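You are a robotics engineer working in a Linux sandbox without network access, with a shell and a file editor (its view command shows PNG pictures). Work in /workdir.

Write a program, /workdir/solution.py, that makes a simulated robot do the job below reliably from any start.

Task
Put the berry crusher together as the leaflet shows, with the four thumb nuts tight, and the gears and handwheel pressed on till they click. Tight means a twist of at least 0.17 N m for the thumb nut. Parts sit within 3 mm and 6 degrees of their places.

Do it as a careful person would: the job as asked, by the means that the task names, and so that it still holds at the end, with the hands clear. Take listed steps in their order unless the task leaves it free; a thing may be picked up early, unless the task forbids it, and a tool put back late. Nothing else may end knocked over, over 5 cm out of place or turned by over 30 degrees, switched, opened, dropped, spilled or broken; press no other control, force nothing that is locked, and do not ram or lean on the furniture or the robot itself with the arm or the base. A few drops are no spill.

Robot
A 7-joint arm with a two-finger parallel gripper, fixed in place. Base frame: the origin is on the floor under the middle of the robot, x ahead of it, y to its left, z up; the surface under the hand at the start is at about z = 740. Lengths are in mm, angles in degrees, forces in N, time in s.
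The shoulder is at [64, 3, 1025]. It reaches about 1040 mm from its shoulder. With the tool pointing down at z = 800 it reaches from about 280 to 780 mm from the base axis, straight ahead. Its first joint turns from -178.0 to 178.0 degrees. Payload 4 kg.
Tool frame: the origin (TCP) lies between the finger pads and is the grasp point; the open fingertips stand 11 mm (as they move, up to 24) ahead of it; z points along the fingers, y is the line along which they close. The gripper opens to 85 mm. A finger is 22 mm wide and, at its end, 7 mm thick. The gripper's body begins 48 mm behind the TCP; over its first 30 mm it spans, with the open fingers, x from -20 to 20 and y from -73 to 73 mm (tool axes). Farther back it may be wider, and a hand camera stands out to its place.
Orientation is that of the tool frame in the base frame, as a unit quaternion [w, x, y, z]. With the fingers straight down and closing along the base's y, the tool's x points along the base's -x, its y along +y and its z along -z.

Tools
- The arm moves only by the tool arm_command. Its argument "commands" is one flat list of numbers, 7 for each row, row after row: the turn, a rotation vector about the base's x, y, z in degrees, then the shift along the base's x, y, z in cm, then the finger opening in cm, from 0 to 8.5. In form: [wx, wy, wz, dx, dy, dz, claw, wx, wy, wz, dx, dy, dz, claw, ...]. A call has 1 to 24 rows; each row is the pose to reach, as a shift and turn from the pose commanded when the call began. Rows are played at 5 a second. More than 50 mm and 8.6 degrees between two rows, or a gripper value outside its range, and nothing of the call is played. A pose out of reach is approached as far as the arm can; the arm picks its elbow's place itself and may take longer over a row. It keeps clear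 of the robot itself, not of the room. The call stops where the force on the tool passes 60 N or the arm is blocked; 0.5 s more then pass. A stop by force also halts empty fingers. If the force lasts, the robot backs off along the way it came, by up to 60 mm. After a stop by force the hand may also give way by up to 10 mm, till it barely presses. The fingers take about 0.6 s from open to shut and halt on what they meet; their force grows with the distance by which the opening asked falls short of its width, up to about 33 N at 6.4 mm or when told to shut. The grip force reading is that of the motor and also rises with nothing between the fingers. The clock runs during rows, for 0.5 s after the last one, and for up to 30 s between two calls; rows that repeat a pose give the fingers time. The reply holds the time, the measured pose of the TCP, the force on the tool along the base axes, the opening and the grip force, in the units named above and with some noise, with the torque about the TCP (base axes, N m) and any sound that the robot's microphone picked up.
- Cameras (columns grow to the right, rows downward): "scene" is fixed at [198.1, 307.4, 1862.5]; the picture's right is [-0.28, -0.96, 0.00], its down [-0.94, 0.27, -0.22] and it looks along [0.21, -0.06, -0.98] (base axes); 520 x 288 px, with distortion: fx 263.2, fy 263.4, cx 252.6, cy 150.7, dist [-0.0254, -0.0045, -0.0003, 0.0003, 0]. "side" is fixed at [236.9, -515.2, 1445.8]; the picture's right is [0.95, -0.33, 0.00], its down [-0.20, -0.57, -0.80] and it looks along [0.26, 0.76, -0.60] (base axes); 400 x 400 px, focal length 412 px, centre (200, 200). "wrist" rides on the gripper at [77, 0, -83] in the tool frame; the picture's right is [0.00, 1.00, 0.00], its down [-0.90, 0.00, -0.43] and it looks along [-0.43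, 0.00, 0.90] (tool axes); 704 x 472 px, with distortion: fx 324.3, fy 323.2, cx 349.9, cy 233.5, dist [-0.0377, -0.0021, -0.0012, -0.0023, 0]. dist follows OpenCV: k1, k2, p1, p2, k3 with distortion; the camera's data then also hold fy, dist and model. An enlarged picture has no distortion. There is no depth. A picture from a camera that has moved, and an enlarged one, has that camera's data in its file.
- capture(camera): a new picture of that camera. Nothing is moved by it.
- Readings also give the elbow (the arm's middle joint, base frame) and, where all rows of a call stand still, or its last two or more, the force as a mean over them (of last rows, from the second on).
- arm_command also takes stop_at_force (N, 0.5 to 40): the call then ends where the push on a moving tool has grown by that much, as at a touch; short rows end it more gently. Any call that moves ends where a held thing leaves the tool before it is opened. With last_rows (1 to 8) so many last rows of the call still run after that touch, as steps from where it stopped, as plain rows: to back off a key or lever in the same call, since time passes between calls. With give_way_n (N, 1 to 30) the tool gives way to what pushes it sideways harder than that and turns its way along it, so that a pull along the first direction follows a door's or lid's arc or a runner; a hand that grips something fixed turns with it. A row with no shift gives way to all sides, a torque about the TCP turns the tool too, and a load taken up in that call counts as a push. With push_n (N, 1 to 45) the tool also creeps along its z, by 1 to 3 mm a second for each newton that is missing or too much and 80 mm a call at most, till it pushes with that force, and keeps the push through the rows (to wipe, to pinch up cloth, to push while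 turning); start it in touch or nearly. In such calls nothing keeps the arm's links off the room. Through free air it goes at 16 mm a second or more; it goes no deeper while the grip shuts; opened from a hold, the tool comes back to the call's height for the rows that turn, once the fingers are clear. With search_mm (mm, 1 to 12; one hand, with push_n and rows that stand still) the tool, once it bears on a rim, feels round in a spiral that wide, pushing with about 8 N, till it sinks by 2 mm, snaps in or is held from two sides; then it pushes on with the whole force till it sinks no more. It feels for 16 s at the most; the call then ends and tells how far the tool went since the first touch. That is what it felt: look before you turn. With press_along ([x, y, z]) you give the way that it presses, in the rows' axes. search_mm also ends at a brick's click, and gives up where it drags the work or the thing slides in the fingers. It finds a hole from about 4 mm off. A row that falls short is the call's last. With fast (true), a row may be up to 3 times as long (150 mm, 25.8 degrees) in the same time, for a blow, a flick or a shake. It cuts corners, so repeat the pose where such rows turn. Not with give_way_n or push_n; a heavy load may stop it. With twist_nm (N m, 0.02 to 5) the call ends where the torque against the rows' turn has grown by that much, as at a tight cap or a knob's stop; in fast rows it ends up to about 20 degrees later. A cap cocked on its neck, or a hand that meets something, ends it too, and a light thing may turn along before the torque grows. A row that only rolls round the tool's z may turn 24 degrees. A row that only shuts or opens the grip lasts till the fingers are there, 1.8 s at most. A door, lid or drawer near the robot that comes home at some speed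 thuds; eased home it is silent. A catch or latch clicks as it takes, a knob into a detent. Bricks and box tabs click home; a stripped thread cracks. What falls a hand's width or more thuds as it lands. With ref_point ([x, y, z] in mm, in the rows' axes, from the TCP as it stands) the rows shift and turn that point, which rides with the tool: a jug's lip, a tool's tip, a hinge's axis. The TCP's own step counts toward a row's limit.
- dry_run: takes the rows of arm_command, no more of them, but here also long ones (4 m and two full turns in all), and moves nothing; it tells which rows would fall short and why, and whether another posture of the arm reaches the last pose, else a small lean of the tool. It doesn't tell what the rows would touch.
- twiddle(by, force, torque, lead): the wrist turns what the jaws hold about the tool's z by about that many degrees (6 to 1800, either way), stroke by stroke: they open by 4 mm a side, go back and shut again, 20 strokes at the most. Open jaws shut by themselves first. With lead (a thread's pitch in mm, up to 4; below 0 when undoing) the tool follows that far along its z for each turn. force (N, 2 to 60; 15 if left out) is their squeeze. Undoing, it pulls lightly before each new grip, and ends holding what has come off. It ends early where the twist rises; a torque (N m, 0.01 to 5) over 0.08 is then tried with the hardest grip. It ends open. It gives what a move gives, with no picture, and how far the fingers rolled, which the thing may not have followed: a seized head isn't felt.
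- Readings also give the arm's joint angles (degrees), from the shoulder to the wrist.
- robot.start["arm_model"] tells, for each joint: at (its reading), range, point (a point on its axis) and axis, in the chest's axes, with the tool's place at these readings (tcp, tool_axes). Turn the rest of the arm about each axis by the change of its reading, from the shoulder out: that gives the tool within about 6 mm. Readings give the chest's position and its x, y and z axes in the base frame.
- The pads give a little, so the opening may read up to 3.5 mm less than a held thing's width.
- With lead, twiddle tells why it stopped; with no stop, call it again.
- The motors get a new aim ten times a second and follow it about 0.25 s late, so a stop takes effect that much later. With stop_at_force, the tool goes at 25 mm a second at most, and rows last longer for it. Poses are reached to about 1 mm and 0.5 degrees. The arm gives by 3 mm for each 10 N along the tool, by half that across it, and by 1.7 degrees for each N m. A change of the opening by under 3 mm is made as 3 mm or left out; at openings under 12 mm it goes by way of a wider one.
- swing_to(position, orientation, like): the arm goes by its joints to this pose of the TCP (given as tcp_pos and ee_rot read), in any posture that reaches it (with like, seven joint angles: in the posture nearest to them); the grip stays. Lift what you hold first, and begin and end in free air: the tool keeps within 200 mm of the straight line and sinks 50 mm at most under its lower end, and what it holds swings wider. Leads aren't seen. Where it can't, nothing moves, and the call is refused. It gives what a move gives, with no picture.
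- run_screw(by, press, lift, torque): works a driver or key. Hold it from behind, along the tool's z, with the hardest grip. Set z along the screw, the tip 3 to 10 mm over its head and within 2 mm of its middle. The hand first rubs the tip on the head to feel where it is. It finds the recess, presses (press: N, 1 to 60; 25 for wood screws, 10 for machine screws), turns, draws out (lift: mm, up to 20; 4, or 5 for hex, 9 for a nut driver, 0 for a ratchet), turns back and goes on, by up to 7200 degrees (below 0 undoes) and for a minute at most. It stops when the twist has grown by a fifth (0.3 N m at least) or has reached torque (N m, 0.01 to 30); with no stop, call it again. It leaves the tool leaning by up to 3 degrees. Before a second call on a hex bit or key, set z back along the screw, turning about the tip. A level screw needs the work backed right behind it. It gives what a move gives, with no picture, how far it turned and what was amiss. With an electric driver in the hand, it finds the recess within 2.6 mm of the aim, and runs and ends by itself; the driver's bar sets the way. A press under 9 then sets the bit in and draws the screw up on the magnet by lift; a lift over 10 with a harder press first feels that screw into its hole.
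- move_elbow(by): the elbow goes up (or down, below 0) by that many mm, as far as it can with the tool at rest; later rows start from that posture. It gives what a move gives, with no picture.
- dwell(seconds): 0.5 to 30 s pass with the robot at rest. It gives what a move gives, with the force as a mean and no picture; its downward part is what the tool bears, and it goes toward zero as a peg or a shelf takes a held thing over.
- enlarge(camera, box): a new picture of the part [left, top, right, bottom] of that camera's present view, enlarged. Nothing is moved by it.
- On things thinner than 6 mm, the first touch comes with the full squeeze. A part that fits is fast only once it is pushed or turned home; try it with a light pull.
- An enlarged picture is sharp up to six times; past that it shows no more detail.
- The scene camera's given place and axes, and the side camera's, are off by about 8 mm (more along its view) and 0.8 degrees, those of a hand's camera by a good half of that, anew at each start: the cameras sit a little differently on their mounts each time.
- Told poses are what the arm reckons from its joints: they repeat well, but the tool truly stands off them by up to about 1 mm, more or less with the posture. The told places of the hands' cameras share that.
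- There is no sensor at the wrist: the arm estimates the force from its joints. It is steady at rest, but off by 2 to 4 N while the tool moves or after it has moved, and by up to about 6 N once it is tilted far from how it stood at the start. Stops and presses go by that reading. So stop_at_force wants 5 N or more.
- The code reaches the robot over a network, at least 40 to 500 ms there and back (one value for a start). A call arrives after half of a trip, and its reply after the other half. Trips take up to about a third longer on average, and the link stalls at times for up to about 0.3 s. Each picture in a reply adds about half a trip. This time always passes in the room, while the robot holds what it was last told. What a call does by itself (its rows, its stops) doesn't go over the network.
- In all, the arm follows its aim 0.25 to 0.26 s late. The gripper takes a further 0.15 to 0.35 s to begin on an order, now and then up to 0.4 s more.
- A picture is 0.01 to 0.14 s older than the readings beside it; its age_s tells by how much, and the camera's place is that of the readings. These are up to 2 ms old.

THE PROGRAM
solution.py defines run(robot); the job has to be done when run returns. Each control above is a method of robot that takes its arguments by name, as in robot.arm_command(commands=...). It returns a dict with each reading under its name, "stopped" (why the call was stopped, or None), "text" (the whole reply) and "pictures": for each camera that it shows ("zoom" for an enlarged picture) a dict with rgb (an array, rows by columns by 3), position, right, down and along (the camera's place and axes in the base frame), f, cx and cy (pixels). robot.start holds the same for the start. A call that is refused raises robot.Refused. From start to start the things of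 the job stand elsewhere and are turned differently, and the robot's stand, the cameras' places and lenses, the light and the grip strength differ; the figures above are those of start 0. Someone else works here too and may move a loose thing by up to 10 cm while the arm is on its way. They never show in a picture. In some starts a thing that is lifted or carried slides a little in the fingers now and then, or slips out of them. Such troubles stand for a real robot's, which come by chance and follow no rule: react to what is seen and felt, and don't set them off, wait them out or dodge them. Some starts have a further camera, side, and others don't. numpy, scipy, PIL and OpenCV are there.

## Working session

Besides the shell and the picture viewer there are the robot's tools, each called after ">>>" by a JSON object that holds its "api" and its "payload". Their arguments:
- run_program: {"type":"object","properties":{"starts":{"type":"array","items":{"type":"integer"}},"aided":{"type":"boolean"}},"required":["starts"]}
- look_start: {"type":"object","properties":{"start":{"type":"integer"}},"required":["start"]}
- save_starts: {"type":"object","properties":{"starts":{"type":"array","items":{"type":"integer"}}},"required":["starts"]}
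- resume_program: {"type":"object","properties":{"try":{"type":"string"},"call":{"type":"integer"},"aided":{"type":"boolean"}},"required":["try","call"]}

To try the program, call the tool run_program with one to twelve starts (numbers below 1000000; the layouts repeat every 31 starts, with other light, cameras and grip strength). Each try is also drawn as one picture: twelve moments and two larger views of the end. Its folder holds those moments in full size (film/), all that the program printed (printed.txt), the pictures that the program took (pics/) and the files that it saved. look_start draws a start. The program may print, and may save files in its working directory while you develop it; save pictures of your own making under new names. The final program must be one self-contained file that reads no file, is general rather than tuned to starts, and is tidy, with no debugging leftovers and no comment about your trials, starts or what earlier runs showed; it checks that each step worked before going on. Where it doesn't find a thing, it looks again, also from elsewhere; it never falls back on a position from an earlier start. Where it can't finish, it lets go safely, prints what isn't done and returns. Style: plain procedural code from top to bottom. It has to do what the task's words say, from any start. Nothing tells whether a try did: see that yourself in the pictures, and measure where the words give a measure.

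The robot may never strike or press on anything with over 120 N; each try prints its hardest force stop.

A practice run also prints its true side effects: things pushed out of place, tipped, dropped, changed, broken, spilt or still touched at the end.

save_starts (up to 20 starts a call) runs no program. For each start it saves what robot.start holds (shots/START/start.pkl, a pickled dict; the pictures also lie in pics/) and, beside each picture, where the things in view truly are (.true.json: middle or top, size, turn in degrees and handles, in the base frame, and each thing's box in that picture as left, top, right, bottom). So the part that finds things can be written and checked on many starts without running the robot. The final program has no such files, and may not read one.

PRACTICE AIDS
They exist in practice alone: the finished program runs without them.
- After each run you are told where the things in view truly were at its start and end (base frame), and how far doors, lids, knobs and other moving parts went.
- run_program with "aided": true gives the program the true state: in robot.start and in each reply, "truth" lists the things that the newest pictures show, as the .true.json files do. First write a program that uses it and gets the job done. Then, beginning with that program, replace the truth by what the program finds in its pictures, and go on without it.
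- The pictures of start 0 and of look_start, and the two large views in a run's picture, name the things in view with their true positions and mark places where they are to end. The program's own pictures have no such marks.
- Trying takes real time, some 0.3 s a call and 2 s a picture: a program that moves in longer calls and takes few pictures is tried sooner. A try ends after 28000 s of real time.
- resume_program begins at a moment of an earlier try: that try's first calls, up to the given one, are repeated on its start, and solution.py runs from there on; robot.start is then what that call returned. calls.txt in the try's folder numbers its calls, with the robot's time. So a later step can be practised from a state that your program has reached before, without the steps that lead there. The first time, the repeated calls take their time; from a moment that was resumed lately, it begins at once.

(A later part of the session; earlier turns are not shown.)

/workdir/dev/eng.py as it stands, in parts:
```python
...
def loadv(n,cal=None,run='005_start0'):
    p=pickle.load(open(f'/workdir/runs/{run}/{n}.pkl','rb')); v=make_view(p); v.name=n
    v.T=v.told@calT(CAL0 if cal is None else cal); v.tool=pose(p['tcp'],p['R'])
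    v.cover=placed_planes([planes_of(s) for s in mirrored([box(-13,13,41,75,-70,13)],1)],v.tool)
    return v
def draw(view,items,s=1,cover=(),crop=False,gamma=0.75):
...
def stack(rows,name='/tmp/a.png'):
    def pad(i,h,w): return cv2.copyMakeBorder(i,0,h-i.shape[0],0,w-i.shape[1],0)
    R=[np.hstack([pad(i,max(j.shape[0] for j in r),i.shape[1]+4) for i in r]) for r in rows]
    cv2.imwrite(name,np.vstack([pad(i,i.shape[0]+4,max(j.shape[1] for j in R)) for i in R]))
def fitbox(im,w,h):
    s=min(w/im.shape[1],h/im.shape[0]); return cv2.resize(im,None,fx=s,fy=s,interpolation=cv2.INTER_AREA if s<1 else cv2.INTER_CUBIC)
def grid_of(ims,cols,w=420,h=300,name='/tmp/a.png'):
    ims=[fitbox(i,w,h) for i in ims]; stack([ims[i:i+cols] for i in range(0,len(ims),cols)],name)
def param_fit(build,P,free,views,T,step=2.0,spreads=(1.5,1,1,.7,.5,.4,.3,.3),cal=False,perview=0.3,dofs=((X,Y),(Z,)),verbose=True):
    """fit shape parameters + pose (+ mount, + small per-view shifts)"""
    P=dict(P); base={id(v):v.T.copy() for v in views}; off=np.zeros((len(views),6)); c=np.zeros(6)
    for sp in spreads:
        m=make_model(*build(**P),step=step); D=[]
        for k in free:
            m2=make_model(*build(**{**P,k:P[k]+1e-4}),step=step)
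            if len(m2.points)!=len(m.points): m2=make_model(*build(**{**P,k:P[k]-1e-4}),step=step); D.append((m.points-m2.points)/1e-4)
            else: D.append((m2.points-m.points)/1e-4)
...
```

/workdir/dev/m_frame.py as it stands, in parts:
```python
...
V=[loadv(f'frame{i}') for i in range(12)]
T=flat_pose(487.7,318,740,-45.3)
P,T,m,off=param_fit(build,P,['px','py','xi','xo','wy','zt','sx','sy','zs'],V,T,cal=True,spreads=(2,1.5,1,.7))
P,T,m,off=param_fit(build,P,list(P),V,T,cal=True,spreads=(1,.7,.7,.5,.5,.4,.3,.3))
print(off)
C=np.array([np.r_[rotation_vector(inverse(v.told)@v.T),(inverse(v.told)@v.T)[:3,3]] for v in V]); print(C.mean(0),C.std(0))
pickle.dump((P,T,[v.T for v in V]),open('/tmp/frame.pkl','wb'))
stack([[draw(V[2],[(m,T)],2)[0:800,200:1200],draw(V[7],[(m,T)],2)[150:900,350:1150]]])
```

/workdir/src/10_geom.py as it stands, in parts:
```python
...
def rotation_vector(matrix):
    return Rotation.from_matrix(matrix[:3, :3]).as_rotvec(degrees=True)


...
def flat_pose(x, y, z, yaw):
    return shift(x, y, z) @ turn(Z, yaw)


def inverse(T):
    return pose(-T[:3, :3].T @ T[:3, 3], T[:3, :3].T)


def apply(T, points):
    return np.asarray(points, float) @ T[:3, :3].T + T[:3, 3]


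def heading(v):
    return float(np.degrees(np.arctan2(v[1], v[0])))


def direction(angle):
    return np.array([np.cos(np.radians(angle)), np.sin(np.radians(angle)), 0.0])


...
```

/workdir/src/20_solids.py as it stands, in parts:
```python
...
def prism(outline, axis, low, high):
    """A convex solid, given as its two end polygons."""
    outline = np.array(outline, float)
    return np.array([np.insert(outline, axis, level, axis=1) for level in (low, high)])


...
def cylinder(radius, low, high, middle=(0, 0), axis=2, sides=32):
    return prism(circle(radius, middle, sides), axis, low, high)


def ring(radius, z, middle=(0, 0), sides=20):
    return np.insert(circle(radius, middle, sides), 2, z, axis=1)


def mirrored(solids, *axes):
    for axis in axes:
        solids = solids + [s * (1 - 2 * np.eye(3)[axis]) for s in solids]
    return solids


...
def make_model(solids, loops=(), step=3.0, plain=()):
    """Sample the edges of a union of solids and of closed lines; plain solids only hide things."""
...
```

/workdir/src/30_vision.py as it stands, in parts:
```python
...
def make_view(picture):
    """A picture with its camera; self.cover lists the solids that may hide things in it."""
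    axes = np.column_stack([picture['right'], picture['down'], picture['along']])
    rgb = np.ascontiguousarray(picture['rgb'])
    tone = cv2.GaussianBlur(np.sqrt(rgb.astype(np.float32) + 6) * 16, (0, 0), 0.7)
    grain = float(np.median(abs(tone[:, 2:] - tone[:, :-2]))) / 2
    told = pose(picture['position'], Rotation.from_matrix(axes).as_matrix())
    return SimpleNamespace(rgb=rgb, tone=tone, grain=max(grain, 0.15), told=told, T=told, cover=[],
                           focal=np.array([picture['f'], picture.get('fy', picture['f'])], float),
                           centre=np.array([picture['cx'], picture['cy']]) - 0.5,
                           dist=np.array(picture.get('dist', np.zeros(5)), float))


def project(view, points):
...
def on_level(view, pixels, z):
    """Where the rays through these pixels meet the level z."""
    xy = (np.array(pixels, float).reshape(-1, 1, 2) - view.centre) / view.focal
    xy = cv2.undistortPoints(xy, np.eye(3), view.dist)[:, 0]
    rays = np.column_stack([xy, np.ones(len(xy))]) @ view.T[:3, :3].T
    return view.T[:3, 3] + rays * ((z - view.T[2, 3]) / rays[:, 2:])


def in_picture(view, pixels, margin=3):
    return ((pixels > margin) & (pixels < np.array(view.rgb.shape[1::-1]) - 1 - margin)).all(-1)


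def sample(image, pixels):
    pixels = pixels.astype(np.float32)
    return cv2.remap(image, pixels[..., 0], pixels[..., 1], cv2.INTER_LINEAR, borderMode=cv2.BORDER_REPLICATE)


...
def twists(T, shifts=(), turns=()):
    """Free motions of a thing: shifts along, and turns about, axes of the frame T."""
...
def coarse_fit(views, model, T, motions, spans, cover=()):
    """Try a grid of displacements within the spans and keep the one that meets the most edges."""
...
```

View /tmp/a.png

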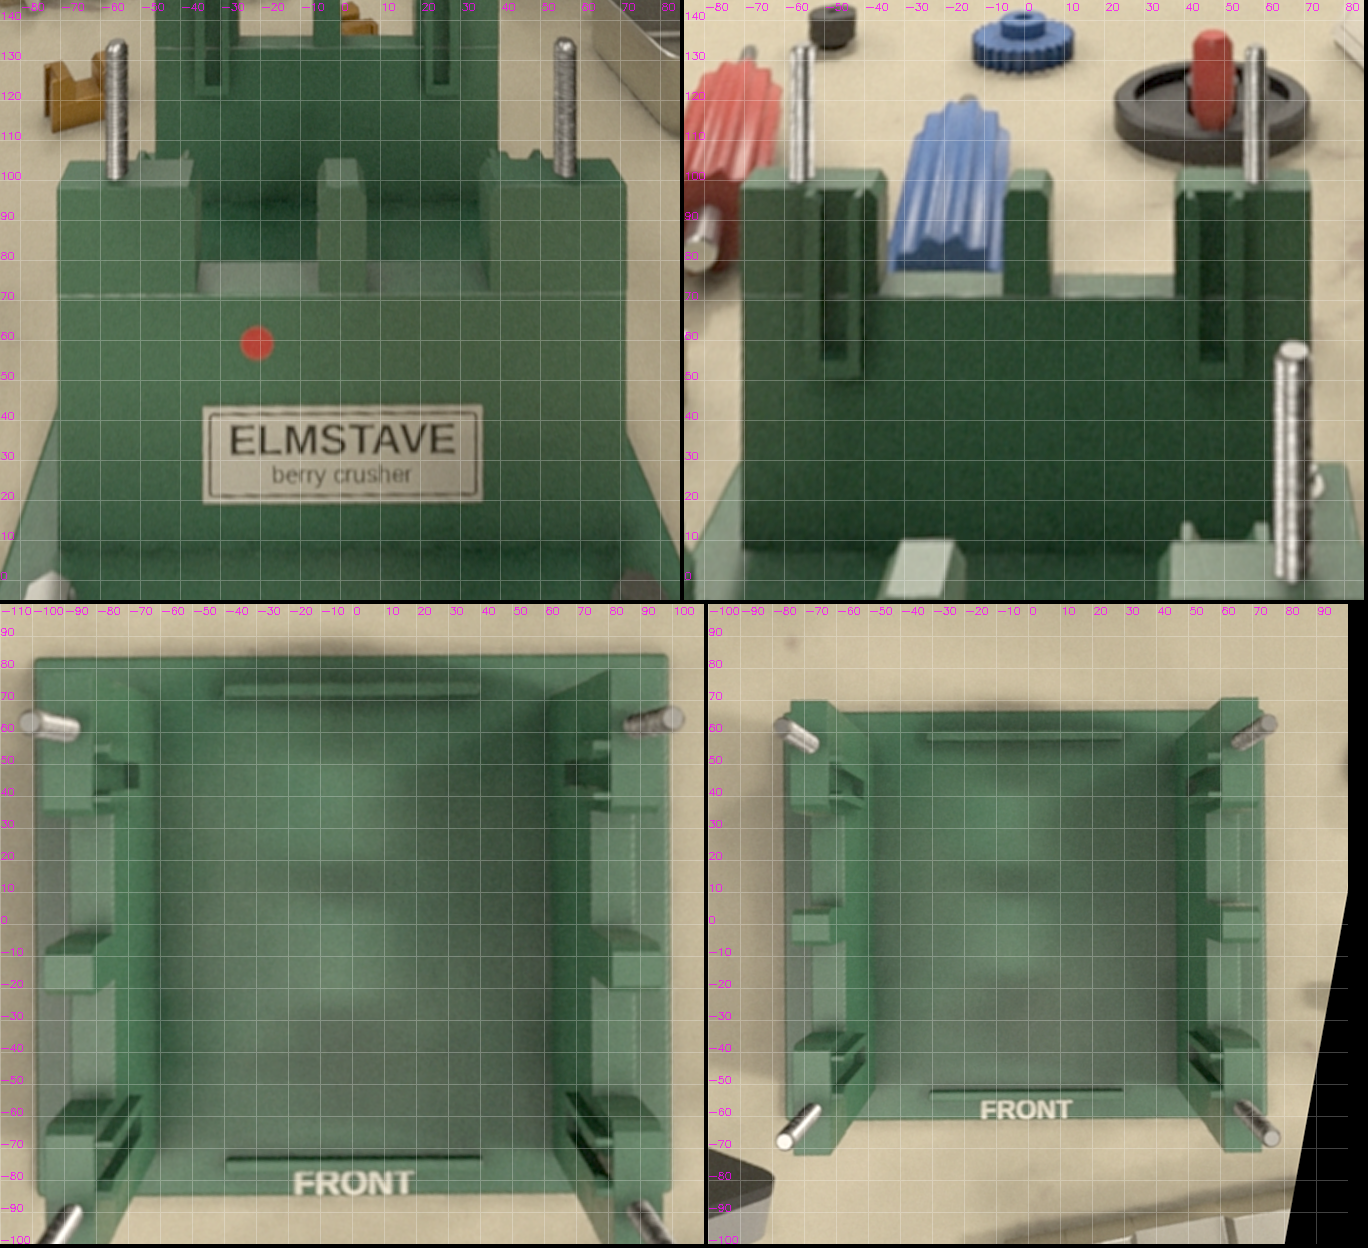

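```bash
cd /workdir; sed -i 's/def param_fit(build,P,free,views,T,step=2.0,/def param_fit(build,P,free,views,T,step=2.0137,/' dev/eng.py; time python3 dev/m_frame.py
```

```text
{'px': 99.04, 'py': 83.91, 'xi': 61.79, 'xo': 73.35, 'wy': 71.35, 'zt': 97.79, 'sx': 67.62, 'sy': 57.57, 'zs': 70.65}
pose [487.5  318.14 740.  ] -45.12 met [0.84 0.78 0.81 0.83 0.84 0.87 0.84 0.77 0.74 0.83 0.83 0.88] cal [ 0.09 -0.01  0.02 -0.01  0.66  1.29] off sd [0.03 0.04 0.03 0.22 0.27 0.21]
{'px': 101.75, 'py': 86.37, 'pz': 4.1, 'xi': 63.45, 'xo': 75.33, 'wy': 73.14, 'zs': 70.59, 'zt': 98.41, 'y1': 5.93, 'y2': 37.96, 'ch': 1.77, 'cz': 3.24, 'sx': 69.3, 'sy': 59.16, 'sr': 2.86, 'sz': 133.86, 'ry0': 73.46, 'ry1': 76.76, 'rz': 9.88, 'rx': 40.69, 'gx': 56.66, 'g0': 42.44, 'g1': 44.45, 'g2': 52.72, 'g3': 55.51, 'gz0': 54.21, 'gz1': 98.43, 'gzb': 55.35}
pose [487.32 317.66 740.  ] -45.08 met [0.78 0.74 0.73 0.8  0.74 0.78 0.77 0.77 0.8  0.76 0.76 0.82] cal [-0.06  0.03 -0.03 -0.12 -0.36 -8.49] off sd [0.01 0.02 0.02 0.06 0.08 0.15]
[[-0.01 -0.03 -0.    0.06  0.05 -0.12]
 [-0.01 -0.    0.    0.02 -0.05 -0.13]
 [-0.   -0.02 -0.02 -0.01 -0.12  0.05]
 [-0.    0.05  0.02 -0.11 -0.02  0.41]
 [ 0.02  0.03 -0.01 -0.02  0.07  0.02]
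 [-0.02 -0.02 -0.01  0.02 -0.01  0.17]
 [ 0.01  0.   -0.03  0.02  0.18  0.03]
 [ 0.02 -0.01  0.02  0.05 -0.08 -0.11]
 [ 0.01 -0.02  0.    0.12 -0.08 -0.12]
 [-0.02  0.02  0.02 -0.09  0.03  0.03]
 [ 0.01 -0.02 -0.    0.01  0.08 -0.12]
 [-0.01  0.02  0.01 -0.07 -0.04 -0.1 ]]
[ -0.45   0.02  -0.23   1.8    0.25 -10.2 ] [0.04 0.05 0.04 0.24 0.26 0.12]
real	0m19.564s
user	0m24.172s
sys	0m0.145s
```

```bash
cd /workdir; python3 - <<'E'
s=open('dev/m_frame.py').read()
s=s.replace("T=flat_pose(487.7,318,740,-45.3)","""T=flat_pose(487.7,318,740,-45.3)
for f in sorted(glob.glob('/workdir/runs/005_start0/*_c.pkl')):
    v=loadv(f.split('/')[-1][:-4])
    if 'frame' not in f and in_picture(v,project(v,T[:3,3]+[0,0,50]),60): V.append(v)
print(len(V))
""").replace("print(off)\n","")
open('dev/m_frame.py','w').write(s)
E
time python3 dev/m_frame.py
```

```text
27
{'px': 98.99, 'py': 83.93, 'xi': 61.85, 'xo': 73.45, 'wy': 71.4, 'zt': 97.61, 'sx': 67.71, 'sy': 57.63, 'zs': 70.49}
pose [487.42 318.08 740.  ] -45.02 met [0.84 0.78 0.81 0.83 0.84 0.87 0.85 0.77 0.73 0.83 0.84 0.88 0.75 0.7  0.71 0.85 0.87 0.69 0.76 0.82 0.67 0.65 0.76 0.64 0.65 0.69 0.77] cal [ 0.03  0.04 -0.09 -0.37  0.27  0.98] off sd [0.03 0.05 0.03 0.26 0.22 0.24]
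{'px': 99.23, 'py': 84.27, 'pz': 4.12, 'xi': 61.93, 'xo': 73.51, 'wy': 71.35, 'zs': 68.95, 'zt': 96.06, 'y1': 5.77, 'y2': 37.05, 'ch': 1.71, 'cz': 3.11, 'sx': 67.62, 'sy': 57.73, 'sr': 2.79, 'sz': 130.75, 'ry0': 71.64, 'ry1': 74.92, 'rz': 9.79, 'rx': 39.65, 'gx': 55.37, 'g0': 41.41, 'g1': 43.35, 'g2': 51.4, 'g3': 54.16, 'gz0': 52.89, 'gz1': 96.09, 'gzb': 54.94}
pose [487.62 317.98 740.  ] -45.0 met [0.77 0.74 0.73 0.8  0.73 0.78 0.77 0.76 0.8  0.76 0.76 0.81 0.75 0.72 0.69 0.86 0.89 0.71 0.8  0.86 0.73 0.69 0.75 0.7  0.67 0.7  0.79] cal [-0.03  0.01 -0.01 -0.07 -0.91  1.03] off sd [0.03 0.02 0.02 0.1  0.21 0.19]
[-0.48  0.05 -0.31  1.47 -0.62 -0.99] [0.04 0.06 0.03 0.28 0.22 0.29]
real	0m23.858s
user	0m32.126s
sys	0m0.361s
```

View /tmp/a.png

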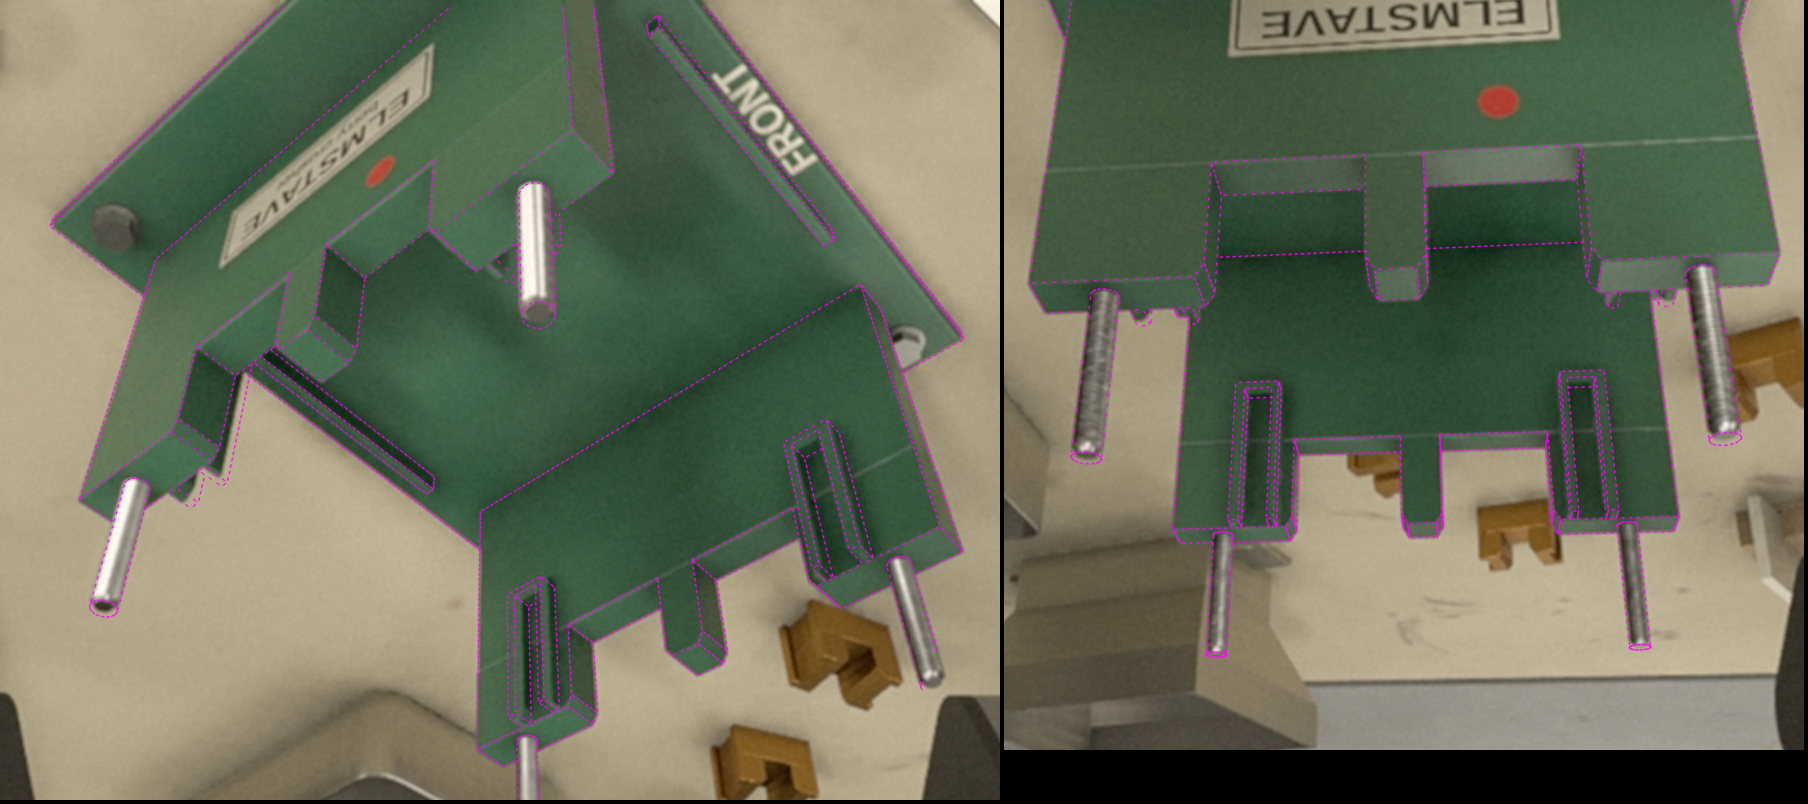

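```bash
cd /workdir; cat > dev/m_frame2.py <<'E'
exec(open('/workdir/dev/eng.py').read())
def build(px,py,pz,xi,xo,wy,zs,zt,y1,y2,ch,cz,sx,sy,sr,sz,ry0,ry1,rz,rx,gx,g0,g1,g2,g3,gz0,gz1,gzb,tr):
    s=[box(-px,px,-py,py,0,pz)]
    s+=mirrored([box(xi,xo,-wy,wy,pz,zs),prism([(-y1,zs),(y1,zs),(y1,zt-cz),(y1-ch,zt),(ch-y1,zt),(-y1,zt-cz)],0,xi,xo)],0)
    s+=mirrored([prism([(y2,zs),(wy,zs),(wy,zt),(y2+ch,zt),(y2,zt-cz)],0,xi,xo),cylinder(sr,zt,sz-1.2,(sx,sy),sides=20),np.array([ring(sr,sz-1.2,(sx,sy)),ring(tr,sz,(sx,sy))]),
       box(gx,xi,g0,g1,gz0,gz1),box(gx,xi,g2,g3,gz0,gz1),box(gx,xi,g1,g2,gz0,gzb)],0,1)
    s+=mirrored([box(-rx,rx,ry0,ry1,pz,rz)],1)
    return s,[]
for g in (1,2.2):
  P=dict(px=100,py=85,pz=5,xi=62,xo=74,wy=72,zs=70,zt=97,y1=6,y2=37,ch=2,cz=3,sx=68,sy=58,sr=3,sz=132,ry0=72,ry1=75,rz=11,rx=40,gx=56,g0=41.5,g1=44,g2=52,g3=54.5,gz0=54,gz1=95,gzb=56,tr=2)
  V=[loadv(f'frame{i}',np.array([-0.48,0.05,-0.31,1.47,-0.62,-2.5])) for i in range(12)]
  for v in V:
    v.tone=cv2.GaussianBlur((v.rgb.astype(np.float32)/128)**g*128,(0,0),0.7); v.grain=float(np.median(abs(v.tone[:,2:]-v.tone[:,:-2])))/2
  T=flat_pose(487.6,318,740,-45.0)
  P,T,m,off=param_fit(build,P,[],V,T,cal=True,spreads=(1.5,1,.7),dofs=((X,Y,Z),(Z,)))
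  P,T,m,off=param_fit(build,P,[k for k in P if k not in('sx','sy','pz')],V,T,cal=True,spreads=(.7,.5,.5,.4,.3,.3),dofs=((X,Y,Z),(Z,)))
  C=np.array([np.r_[rotation_vector(inverse(v.told)@v.T),(inverse(v.told)@v.T)[:3,3]] for v in V]); print(C.mean(0),C.std(0),V[0].grain)
E
time python3 dev/m_frame2.py
```

```text
{}
pose [487.49 318.02 740.03] -45.1 met [0.84 0.79 0.82 0.85 0.84 0.86 0.79 0.82 0.83 0.84 0.84 0.88] cal [ 0.04 -0.02  0.11  0.27  0.63 -0.91] off sd [0.04 0.05 0.02 0.23 0.16 0.26]
{'px': 99.71, 'py': 84.63, 'xi': 62.19, 'xo': 73.85, 'wy': 71.74, 'zs': 70.03, 'zt': 97.32, 'y1': 5.85, 'y2': 37.18, 'ch': 1.78, 'cz': 3.2, 'sr': 2.84, 'sz': 131.56, 'ry0': 72.03, 'ry1': 75.19, 'rz': 10.68, 'rx': 39.92, 'gx': 56.08, 'g0': 41.09, 'g1': 43.37, 'g2': 52.19, 'g3': 54.26, 'gz0': 53.82, 'gz1': 95.91, 'gzb': 54.53, 'tr': 1.84}
pose [487.55 318.04 739.85] -45.08 met [0.76 0.71 0.7  0.8  0.75 0.74 0.72 0.76 0.77 0.76 0.74 0.81] cal [-0.01  0.   -0.02 -0.03 -0.08  0.38] off sd [0.02 0.02 0.02 0.06 0.06 0.17]
[-0.45  0.03 -0.22  1.72 -0.08 -3.03] [0.05 0.06 0.03 0.26 0.18 0.15] 0.5951042175292969
{}
pose [487.49 318.01 739.94] -45.12 met [0.73 0.73 0.76 0.73 0.79 0.72 0.77 0.77 0.77 0.75 0.74 0.81] cal [ 0.04 -0.04  0.12  0.36  0.55 -0.69] off sd [0.04 0.05 0.03 0.22 0.15 0.25]
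{'px': 99.76, 'py': 84.78, 'xi': 62.21, 'xo': 73.87, 'wy': 71.83, 'zs': 70.24, 'zt': 97.63, 'y1': 5.91, 'y2': 37.11, 'ch': 1.86, 'cz': 3.15, 'sr': 2.85, 'sz': 131.8, 'ry0': 72.07, 'ry1': 75.15, 'rz': 11.11, 'rx': 39.95, 'gx': 56.54, 'g0': 41.24, 'g1': 43.22, 'g2': 52.35, 'g3': 54.26, 'gz0': 53.49, 'gz1': 96.33, 'gzb': 54.17, 'tr': 1.8}
pose [487.54 318.03 739.54] -45.09 met [0.67 0.67 0.66 0.69 0.73 0.65 0.69 0.72 0.69 0.7  0.68 0.75] cal [ 0.    0.01 -0.03 -0.08  0.    0.29] off sd [0.01 0.02 0.02 0.06 0.07 0.14]
[-0.44  0.02 -0.22  1.75 -0.08 -2.9 ] [0.05 0.06 0.03 0.23 0.18 0.16] 0.9864139556884766
real	0m27.504s
user	0m34.936s
sys	0m0.118s
```

```bash
cd /workdir; sed -i 's/tone = cv2.GaussianBlur(np.sqrt(rgb.astype(np.float32) + 6) \* 16, (0, 0), 0.7)/tone = cv2.GaussianBlur(rgb.astype(np.float32), (0, 0), 0.7)/' src/30_vision.py
sed -i 's/^CAL0=.*/CAL0=np.array([-0.45,0.03,-0.22,1.75,-0.08,-3.0])/' dev/eng.py
cat > dev/m_parts.py <<'E'
exec(open('/workdir/dev/eng.py').read())
import os
def views(n): return [loadv(f'{n}{i}') for i in range(7) if os.path.exists(f'/workdir/runs/005_start0/{n}{i}.pkl')]
def go(n,build,P,T,fixed=(),yaw=True,step=1.0137,span=(4,4,5)):
    print('==',n); V=views(n); dofs=((X,Y),(Z,) if yaw else ())
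    m=make_model(*build(**P),step=2); T=coarse_fit(V,m,T,twists(T,*dofs),np.array(span[:3 if yaw else 2],float))
    P,T,m,off=param_fit(build,P,[],V,T,step=step,spreads=(1,.7),dofs=dofs,verbose=False)
    P,T,m,off=param_fit(build,P,[k for k in P if k not in fixed],V,T,step=step,spreads=(1.5,1.2,1,.7,.5,.4,.3,.2),dofs=dofs)
    return [draw(v,[(m,T)],1,crop=True) for v in V[:4]]
def bear(hx,by,fy,fi,h,zb,u,ch,cz,fh):
    s=[box(-hx,hx,-by,by,0,zb)]+mirrored([prism([(u,zb),(by,zb),(by,h),(u+ch,h),(u,h-cz)],0,-hx,hx)],1)+mirrored([box(fi,hx,by,fy,0,fh)],0,1)
    return s,[]
def nut(r,h,z0,r0,b): return [cylinder(r,z0,h),cylinder(r0,0,z0)],[ring(b,h)]
def bar(hx,hy,h,n0,n1,nz,hy0,b):
    return [box(-hx,hx,-hy,hy,0,nz)]+mirrored([prism([(n0,nz),(hy,nz),(hy,h),(n1,h)],0,-hx,hx)],1),[ring(b,h,(0,s*hy0)) for s in(-1,1)]
def gear(r,t,hr,h,b): return [cylinder(r,0,t),cylinder(hr,t,h)],[ring(b,h)]
def wheel(r,t,ri,hr,h,b,web,e,kr,kh): return [cylinder(r,0,t,sides=48),cylinder(hr,t,h),cylinder(kr,t,kh,(e,0))],[ring(b,h),ring(ri,t+0.1,sides=48)]
def rr(a,b,r,z): return np.array([[sx*(a-r)+r*np.cos(t),sy*(b-r)+r*np.sin(t),z] for k,(sx,sy) in enumerate([(1,1),(-1,1),(-1,-1),(1,-1)]) for t in np.radians(k*90+np.linspace(0,90,6))])
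def pan(a,b,r,h,a0,b0,z0): return [np.array([rr(a0,b0,r,z0),rr(a,b,r,h)])],[]
def rect(a,b,z): return np.array([(-a,-b,z),(a,-b,z),(a,b,z),(-a,b,z)])
def hop(a,b,h,z1,z0,a0,b0,t,tx,ty,tz):
    return [box(-a,a,-b,b,z1,h),np.array([rect(a0,b0,z0),rect(a,b,z1)]),box(-a0,a0,-b0,b0,0,z0),box(-tx,tx,-ty,ty,0,tz)],[rect(a-t,b-t,h)]
def guards(L,t,h,g,rx,ry,rz): return mirrored([box(-L,L,g-t,g+t,4,h)],1)+[box(-rx,rx,-ry,ry,0,rz)],[]
if __name__=='__main__':
  ims=[]
  ims+=go('bear',bear,dict(hx=10.5,by=15,fy=18,fi=7,h=26,zb=11,u=6.5,ch=2.5,cz=3,fh=26),flat_pose(302,331,740,164))
  ims+=go('nut',nut,dict(r=12.5,h=19,z0=5,r0=8,b=3),flat_pose(467,21,740,0),yaw=False)
  ims+=go('bar',bar,dict(hx=10,hy=72,h=22,n0=18,n1=21,nz=16,hy0=58,b=4),flat_pose(410,116,740,47))
  ims+=go('pan',pan,dict(a=53,b=70,r=12,h=40,a0=50,b0=67,z0=3),flat_pose(533,604,740,-42),step=2.0137)
  ims+=go('hop',hop,dict(a=75,b=66,h=88,z1=68,z0=22,a0=55,b0=35,t=2,tx=78,ty=17,tz=3),flat_pose(335,693,740,-117),step=2.0137)
  grid_of(ims,4,440,310)
E
time python3 dev/m_parts.py
```

```text
== bear
{'hx': 10.38, 'by': 14.85, 'fy': 17.95, 'fi': 6.71, 'h': 25.95, 'zb': 13.46, 'u': 6.42, 'ch': 2.08, 'cz': 3.06, 'fh': 25.91}
pose [302.13 330.3  740.  ] 163.93 met [0.94 0.95 0.97 0.93] cal [0. 0. 0. 0. 0. 0.] off sd [0.   0.   0.   0.02 0.01 0.03]
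== nut
{'r': 12.58, 'h': 18.8, 'z0': 5.49, 'r0': 8.4, 'b': 3.34}
pose [466.05  20.45 740.  ] 0.0 met [1.   0.95 0.9  0.87 0.99 0.97] cal [0. 0. 0. 0. 0. 0.] off sd [0.01 0.   0.   0.02 0.06 0.01]
== bar
{'hx': 9.75, 'hy': 72.01, 'h': 22.04, 'n0': 17.69, 'n1': 21.0, 'nz': 16.1, 'hy0': 58.17, 'b': 4.05}
pose [408.95 115.73 740.  ] 46.87 met [0.93 0.82 0.73 0.96 0.93] cal [0. 0. 0. 0. 0. 0.] off sd [0.01 0.01 0.01 0.06 0.07 0.06]
== pan
{'a': 52.64, 'b': 69.21, 'r': 10.38, 'h': 40.36, 'a0': 49.43, 'b0': 66.63, 'z0': -1.61}
pose [533.87 603.08 740.  ] -42.35 met [0.97 0.72 0.86 0.75] cal [0. 0. 0. 0. 0. 0.] off sd [0.03 0.01 0.01 0.1  0.26 0.29]
== hop
{'a': 73.08, 'b': 66.03, 'h': 87.86, 'z1': 65.76, 'z0': 26.15, 'a0': 55.47, 'b0': 36.38, 't': 2.08, 'tx': 77.72, 'ty': 16.89, 'tz': 3.23}
pose [336.09 693.58 740.  ] -117.12 met [0.9  0.83 0.81 0.84 0.83] cal [0. 0. 0. 0. 0. 0.] off sd [0.03 0.02 0.01 0.13 0.08 0.19]
real	0m6.574s
user	0m8.607s
sys	0m0.135s
```

View /tmp/a.png

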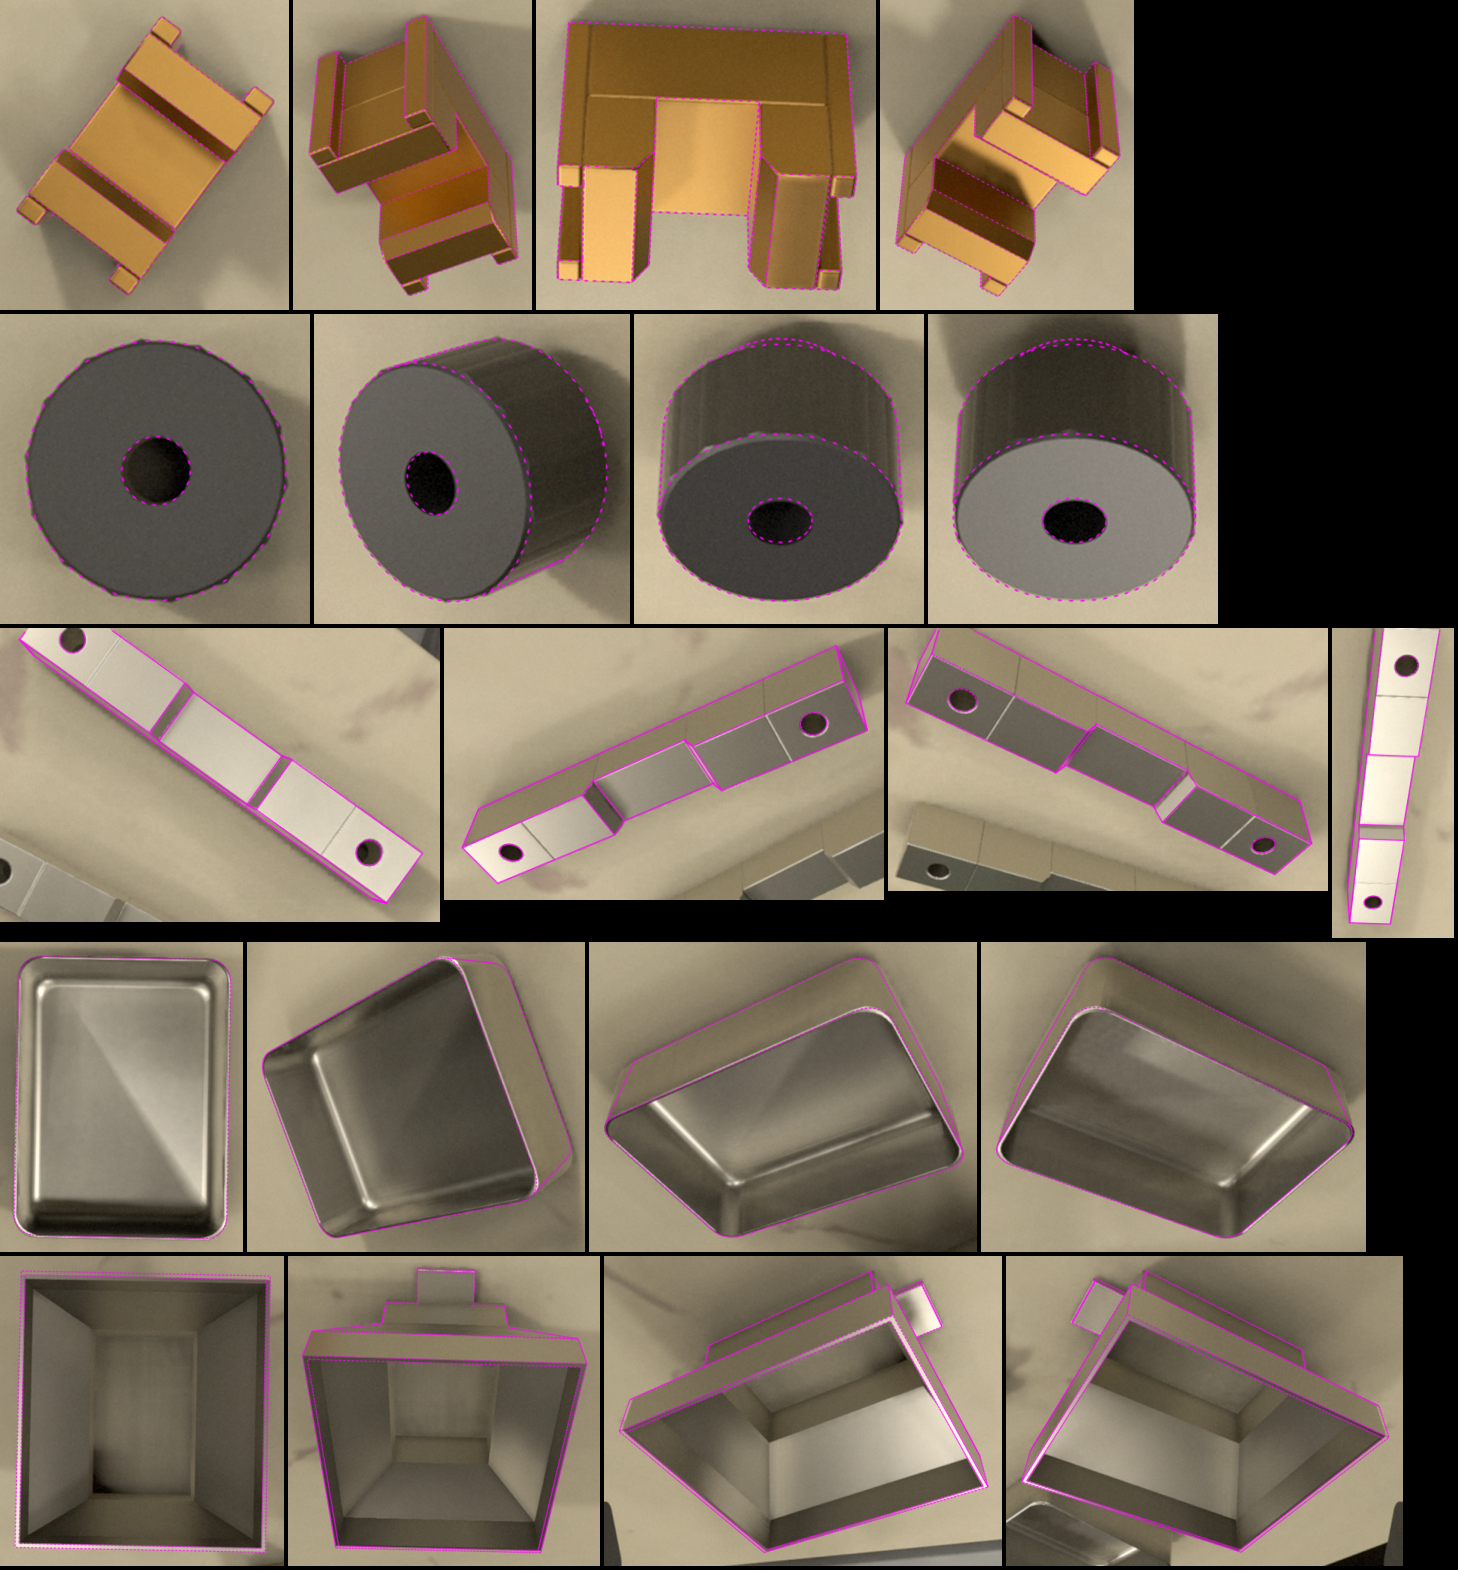

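```bash
cd /workdir; cat > dev/m_parts2.py <<'E'
__name__='x'; exec(open('/workdir/dev/m_parts.py').read())
ims=[]
ims+=go('rgear',gear,dict(r=17.5,t=12,hr=11,h=22,b=4.8),flat_pose(637,240,740,0),yaw=False,span=(10,10))[1:3]
ims+=go('bgear',gear,dict(r=26.5,t=12,hr=11.5,h=22,b=4.8),flat_pose(747,-21,740,0),yaw=False,span=(10,10))[1:3]
v=loadv('wheel0'); k=704/420
c=on_level(v,[[(654-420)*k,(691-562)*k]],765)[0]; h=on_level(v,[[(601-420)*k,(606-562)*k]],798)[0]; print(c,h)
ims+=go('wheel',wheel,dict(r=41,t=14,ri=33,hr=11,h=25,b=3.8,web=5,e=33,kr=8.5,kh=56),flat_pose(c[0],c[1],740,heading(h-c)),fixed=['web'],span=(4,4,10))
def roller(r,L,s1,a,s2,b,s3,c,zc):
    return [cylinder(r,-L,L,(0,zc),0),cylinder(s1,-a,-L,(0,zc),0,16),cylinder(s1,L,b,(0,zc),0,16),cylinder(s2,b,c,(0,zc),0,16)],[]
import builtins
_v=views
views=lambda n:_v('roll')+[loadv(f'roll{i}_c') for i in range(6)]
for n,c,yaw,ln in(('red',(580,13),34,202),('blue',(614,126),40,182)):
    a=yaw-90; d=direction(a); o=np.r_[c,740]-d*(ln/2-80)
    ims+=go(n,roller,dict(r=19,L=55,s1=6,a=80,s2=4.8,b=85,s3=4,c=ln-80,zc=19),flat_pose(*o,a),fixed=['s3'],span=(6,4,3))[0:5:2]
views=_v
ims+=go('guard',guards,dict(L=61,t=3,h=44,g=23,rx=35,ry=40,rz=20),flat_pose(120.5,409,740,-16))
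grid_of(ims,4,440,310)
def rectv(v,T,ur,vr,s):
    u=np.arange(*ur,1/s); w=np.arange(vr[1],vr[0],-1/s)
    P=apply(T,np.stack(np.broadcast_arrays(u[None],w[:,None],0),-1))
    im=(255*(sample(v.rgb,project(v,P))[:,:,::-1]/255)**.7).astype(np.uint8)
    for a in range(ur[0],ur[1],10): cv2.line(im,(int((a-ur[0])*s),0),(int((a-ur[0])*s),22),(255,0,255)); cv2.putText(im,str(a),(int((a-ur[0])*s)+2,12),0,.4,(255,0,255))
    return im
E
time python3 dev/m_parts2.py
```

```text
== rgear
{'r': 18.24, 't': 12.18, 'hr': 12.04, 'h': 20.38, 'b': 5.26}
pose [643.95 246.46 740.  ] 0.0 met [0.76 0.82 0.79] cal [0. 0. 0. 0. 0. 0.] off sd [0.   0.01 0.   0.15 0.02 0.02]
== bgear
{'r': 26.92, 't': 12.01, 'hr': 12.04, 'h': 20.52, 'b': 5.24}
pose [756.23 -17.52 740.  ] 0.0 met [0.78 0.67 0.74 0.71 0.76 0.72] cal [0. 0. 0. 0. 0. 0.] off sd [0.03 0.01 0.   0.04 0.28 0.03]
[762.67 113.72 765.  ] [739.04 138.68 798.  ]
== wheel
{'r': 40.74, 't': 13.82, 'ri': 32.33, 'hr': 11.58, 'h': 24.14, 'b': 4.15, 'e': 33.77, 'kr': 8.99, 'kh': 56.16}
pose [759.05 111.61 740.  ] 128.21 met [0.29 0.35 0.26 0.31 0.26 0.37] cal [0. 0. 0. 0. 0. 0.] off sd [0.03 0.01 0.01 0.13 0.23 0.08]
== red
{'r': 19.69, 'L': 55.63, 's1': 6.02, 'a': 78.87, 's2': 4.27, 'b': 84.01, 'c': 121.36, 'zc': 18.86}
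pose [568.12  31.21 740.  ] -58.47 met [0.92 0.77 0.71 0.73 0.76 0.75 0.88 0.83 0.78 0.76 0.74 0.82] cal [0. 0. 0. 0. 0. 0.] off sd [0.03 0.02 0.02 0.24 0.22 0.16]
== blue
{'r': 19.79, 'L': 55.86, 's1': 5.96, 'a': 79.64, 's2': 4.94, 'b': 84.9, 'c': 101.73, 'zc': 18.86}
pose [606.49 134.95 740.  ] -51.43 met [0.87 0.68 0.73 0.78 0.69 0.87 0.92 0.76 0.61 0.78 0.75 0.95] cal [0. 0. 0. 0. 0. 0.] off sd [0.02 0.02 0.02 0.14 0.15 0.13]
== guard
{'L': 60.9, 't': 2.83, 'h': 43.62, 'g': 23.08, 'rx': 34.94, 'ry': 40.07, 'rz': 17.43}
pose [120.56 408.5  740.  ] -16.05 met [0.91 0.91 0.95 0.92 0.94 0.94] cal [0. 0. 0. 0. 0. 0.] off sd [0.02 0.02 0.02 0.1  0.07 0.14]
real	0m16.053s
user	0m22.364s
sys	0m0.112s
```

View /tmp/a.png

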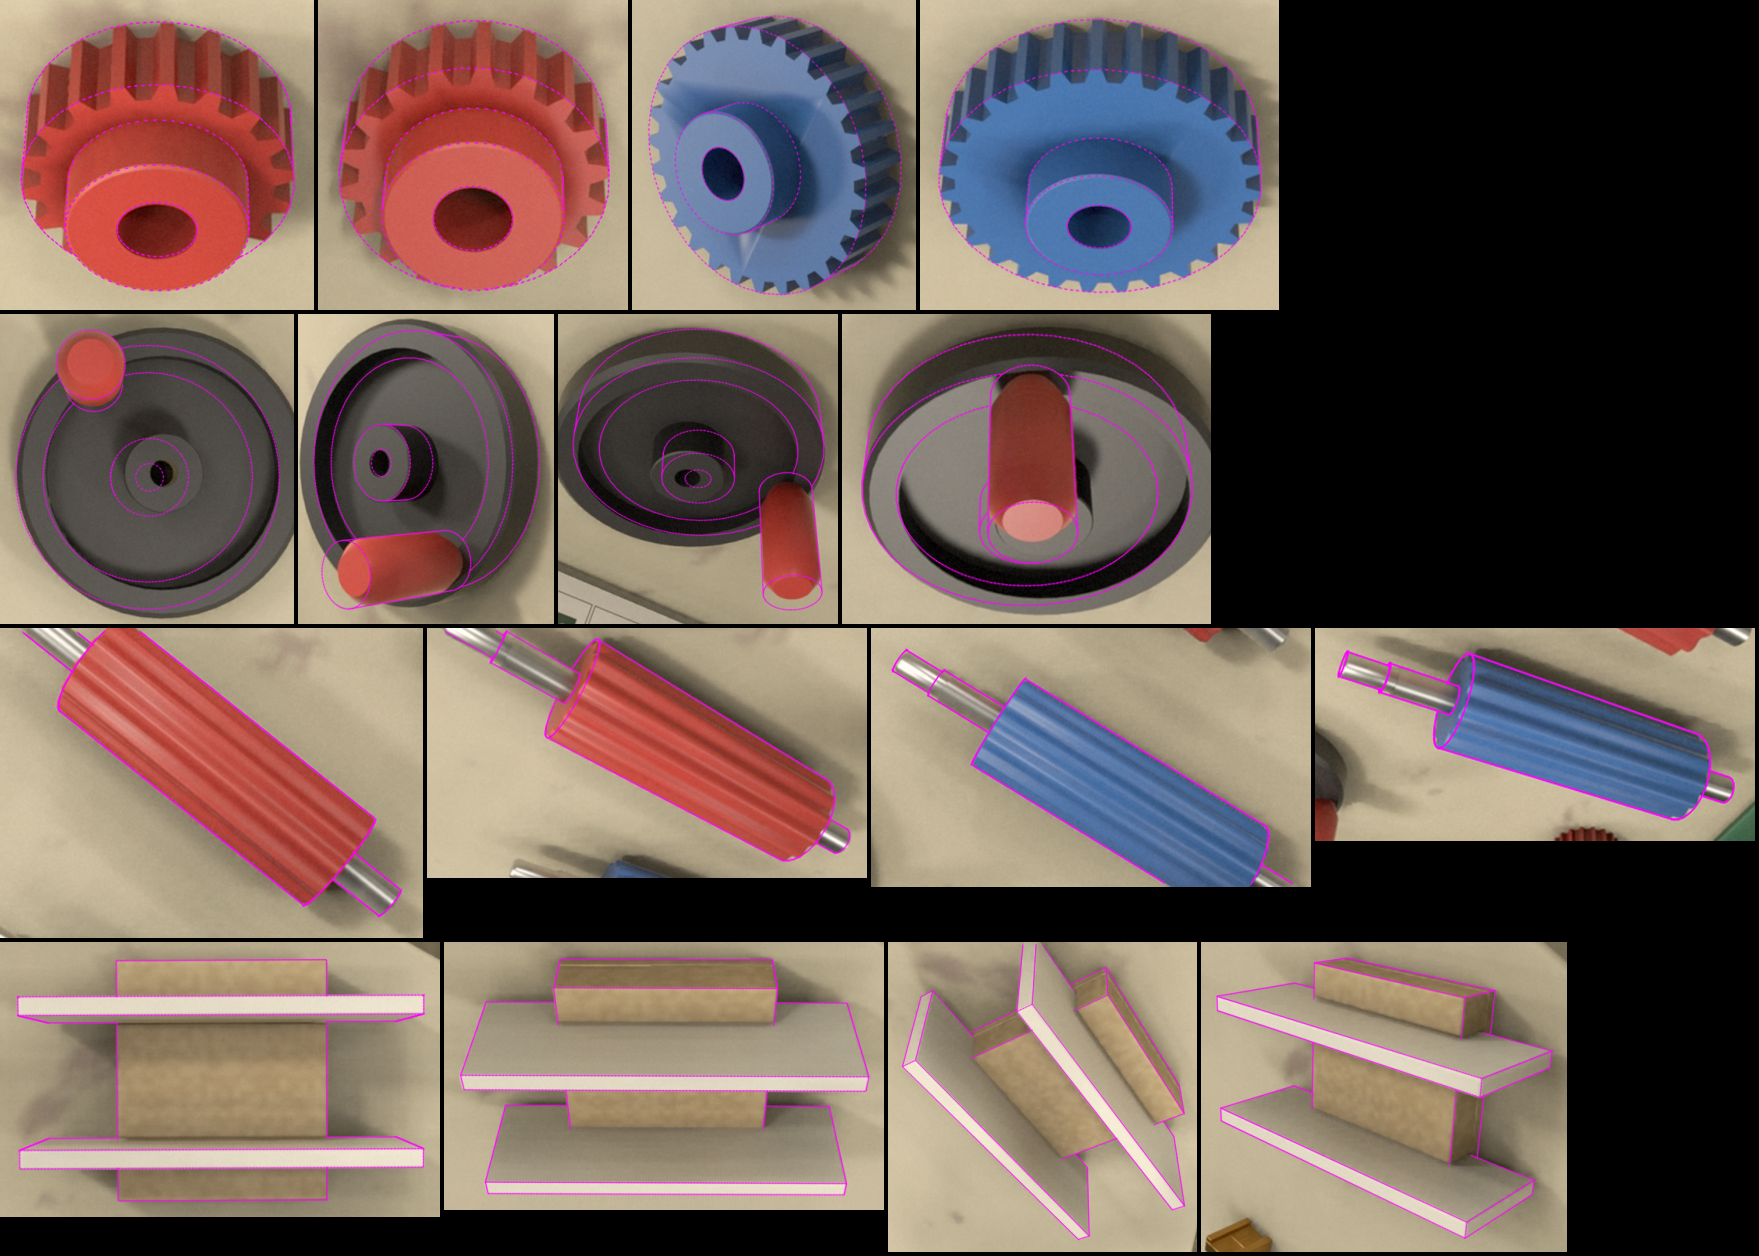

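```bash
cd /workdir; cat > dev/m_parts3.py <<'E'
__name__='x'; exec(open('/workdir/dev/m_parts.py').read())
def wheel(r,t,ri,hr,h,b,web,e,kr,kh,tr,r2): return [cylinder(r,0,t-1.5,sides=48),cylinder(hr,t,h),cylinder(kr,t+5,kh-5,(e,0)),np.array([ring(kr,kh-5,(e,0),32),ring(tr,kh,(e,0),32)])],[ring(b,h),ring(ri,t+0.1,sides=48),ring(r2,t,sides=48)]
ims=go('wheel',wheel,dict(r=45,t=14,ri=37,hr=12,h=24,b=4.2,web=5,e=35,kr=9,kh=56,tr=6,r2=44),flat_pose(762.7,113.7,740,133),fixed=['web'],span=(2,2,6))
def rectv(v,T,ur,vr,s):
    u=np.arange(*ur,1/s); w=np.arange(vr[1],vr[0],-1/s)
    P=apply(T,np.stack(np.broadcast_arrays(u[None],w[:,None],0),-1))
    im=(255*(sample(v.rgb,project(v,P))[:,:,::-1]/255)**.7).astype(np.uint8)
    for a in range(ur[0],ur[1],10): cv2.line(im,(int((a-ur[0])*s),0),(int((a-ur[0])*s),22),(255,0,255)); cv2.putText(im,str(a),(int((a-ur[0])*s)+2,12),0,.4,(255,0,255))
    return im
Tr=flat_pose(568.12,31.21,759,-58.47); Tb=flat_pose(606.49,134.95,759,-51.43)
stack([[fitbox(i,330,300) for i in ims],[rectv(loadv('roll2'),Tr,(50,130),(-12,12),8),rectv(loadv('roll0'),Tb,(50,130),(-12,12),8)],[rectv(loadv('bgear0_c'),Tr,(50,130),(-12,12),8),rectv(loadv('roll4'),Tb,(50,130),(-12,12),8)],[rectv(loadv('nut0_c'),Tr,(50,130),(-12,12),8),rectv(loadv('roll0'),Tr,(-90,-10),(-12,12),8)]])
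E
time python3 dev/m_parts3.py
```

```text
== wheel
{'r': 45.19, 't': 13.43, 'ri': 36.16, 'hr': 11.64, 'h': 21.74, 'b': 4.2, 'e': 36.13, 'kr': 9.11, 'kh': 53.08, 'tr': 6.05, 'r2': 43.36}
pose [763.74 113.32 740.  ] 134.92 met [0.95 0.73 0.72 0.79 0.76 0.55] cal [0. 0. 0. 0. 0. 0.] off sd [0.04 0.02 0.01 0.19 0.34 0.27]
real	0m4.550s
user	0m5.837s
sys	0m0.055s
```

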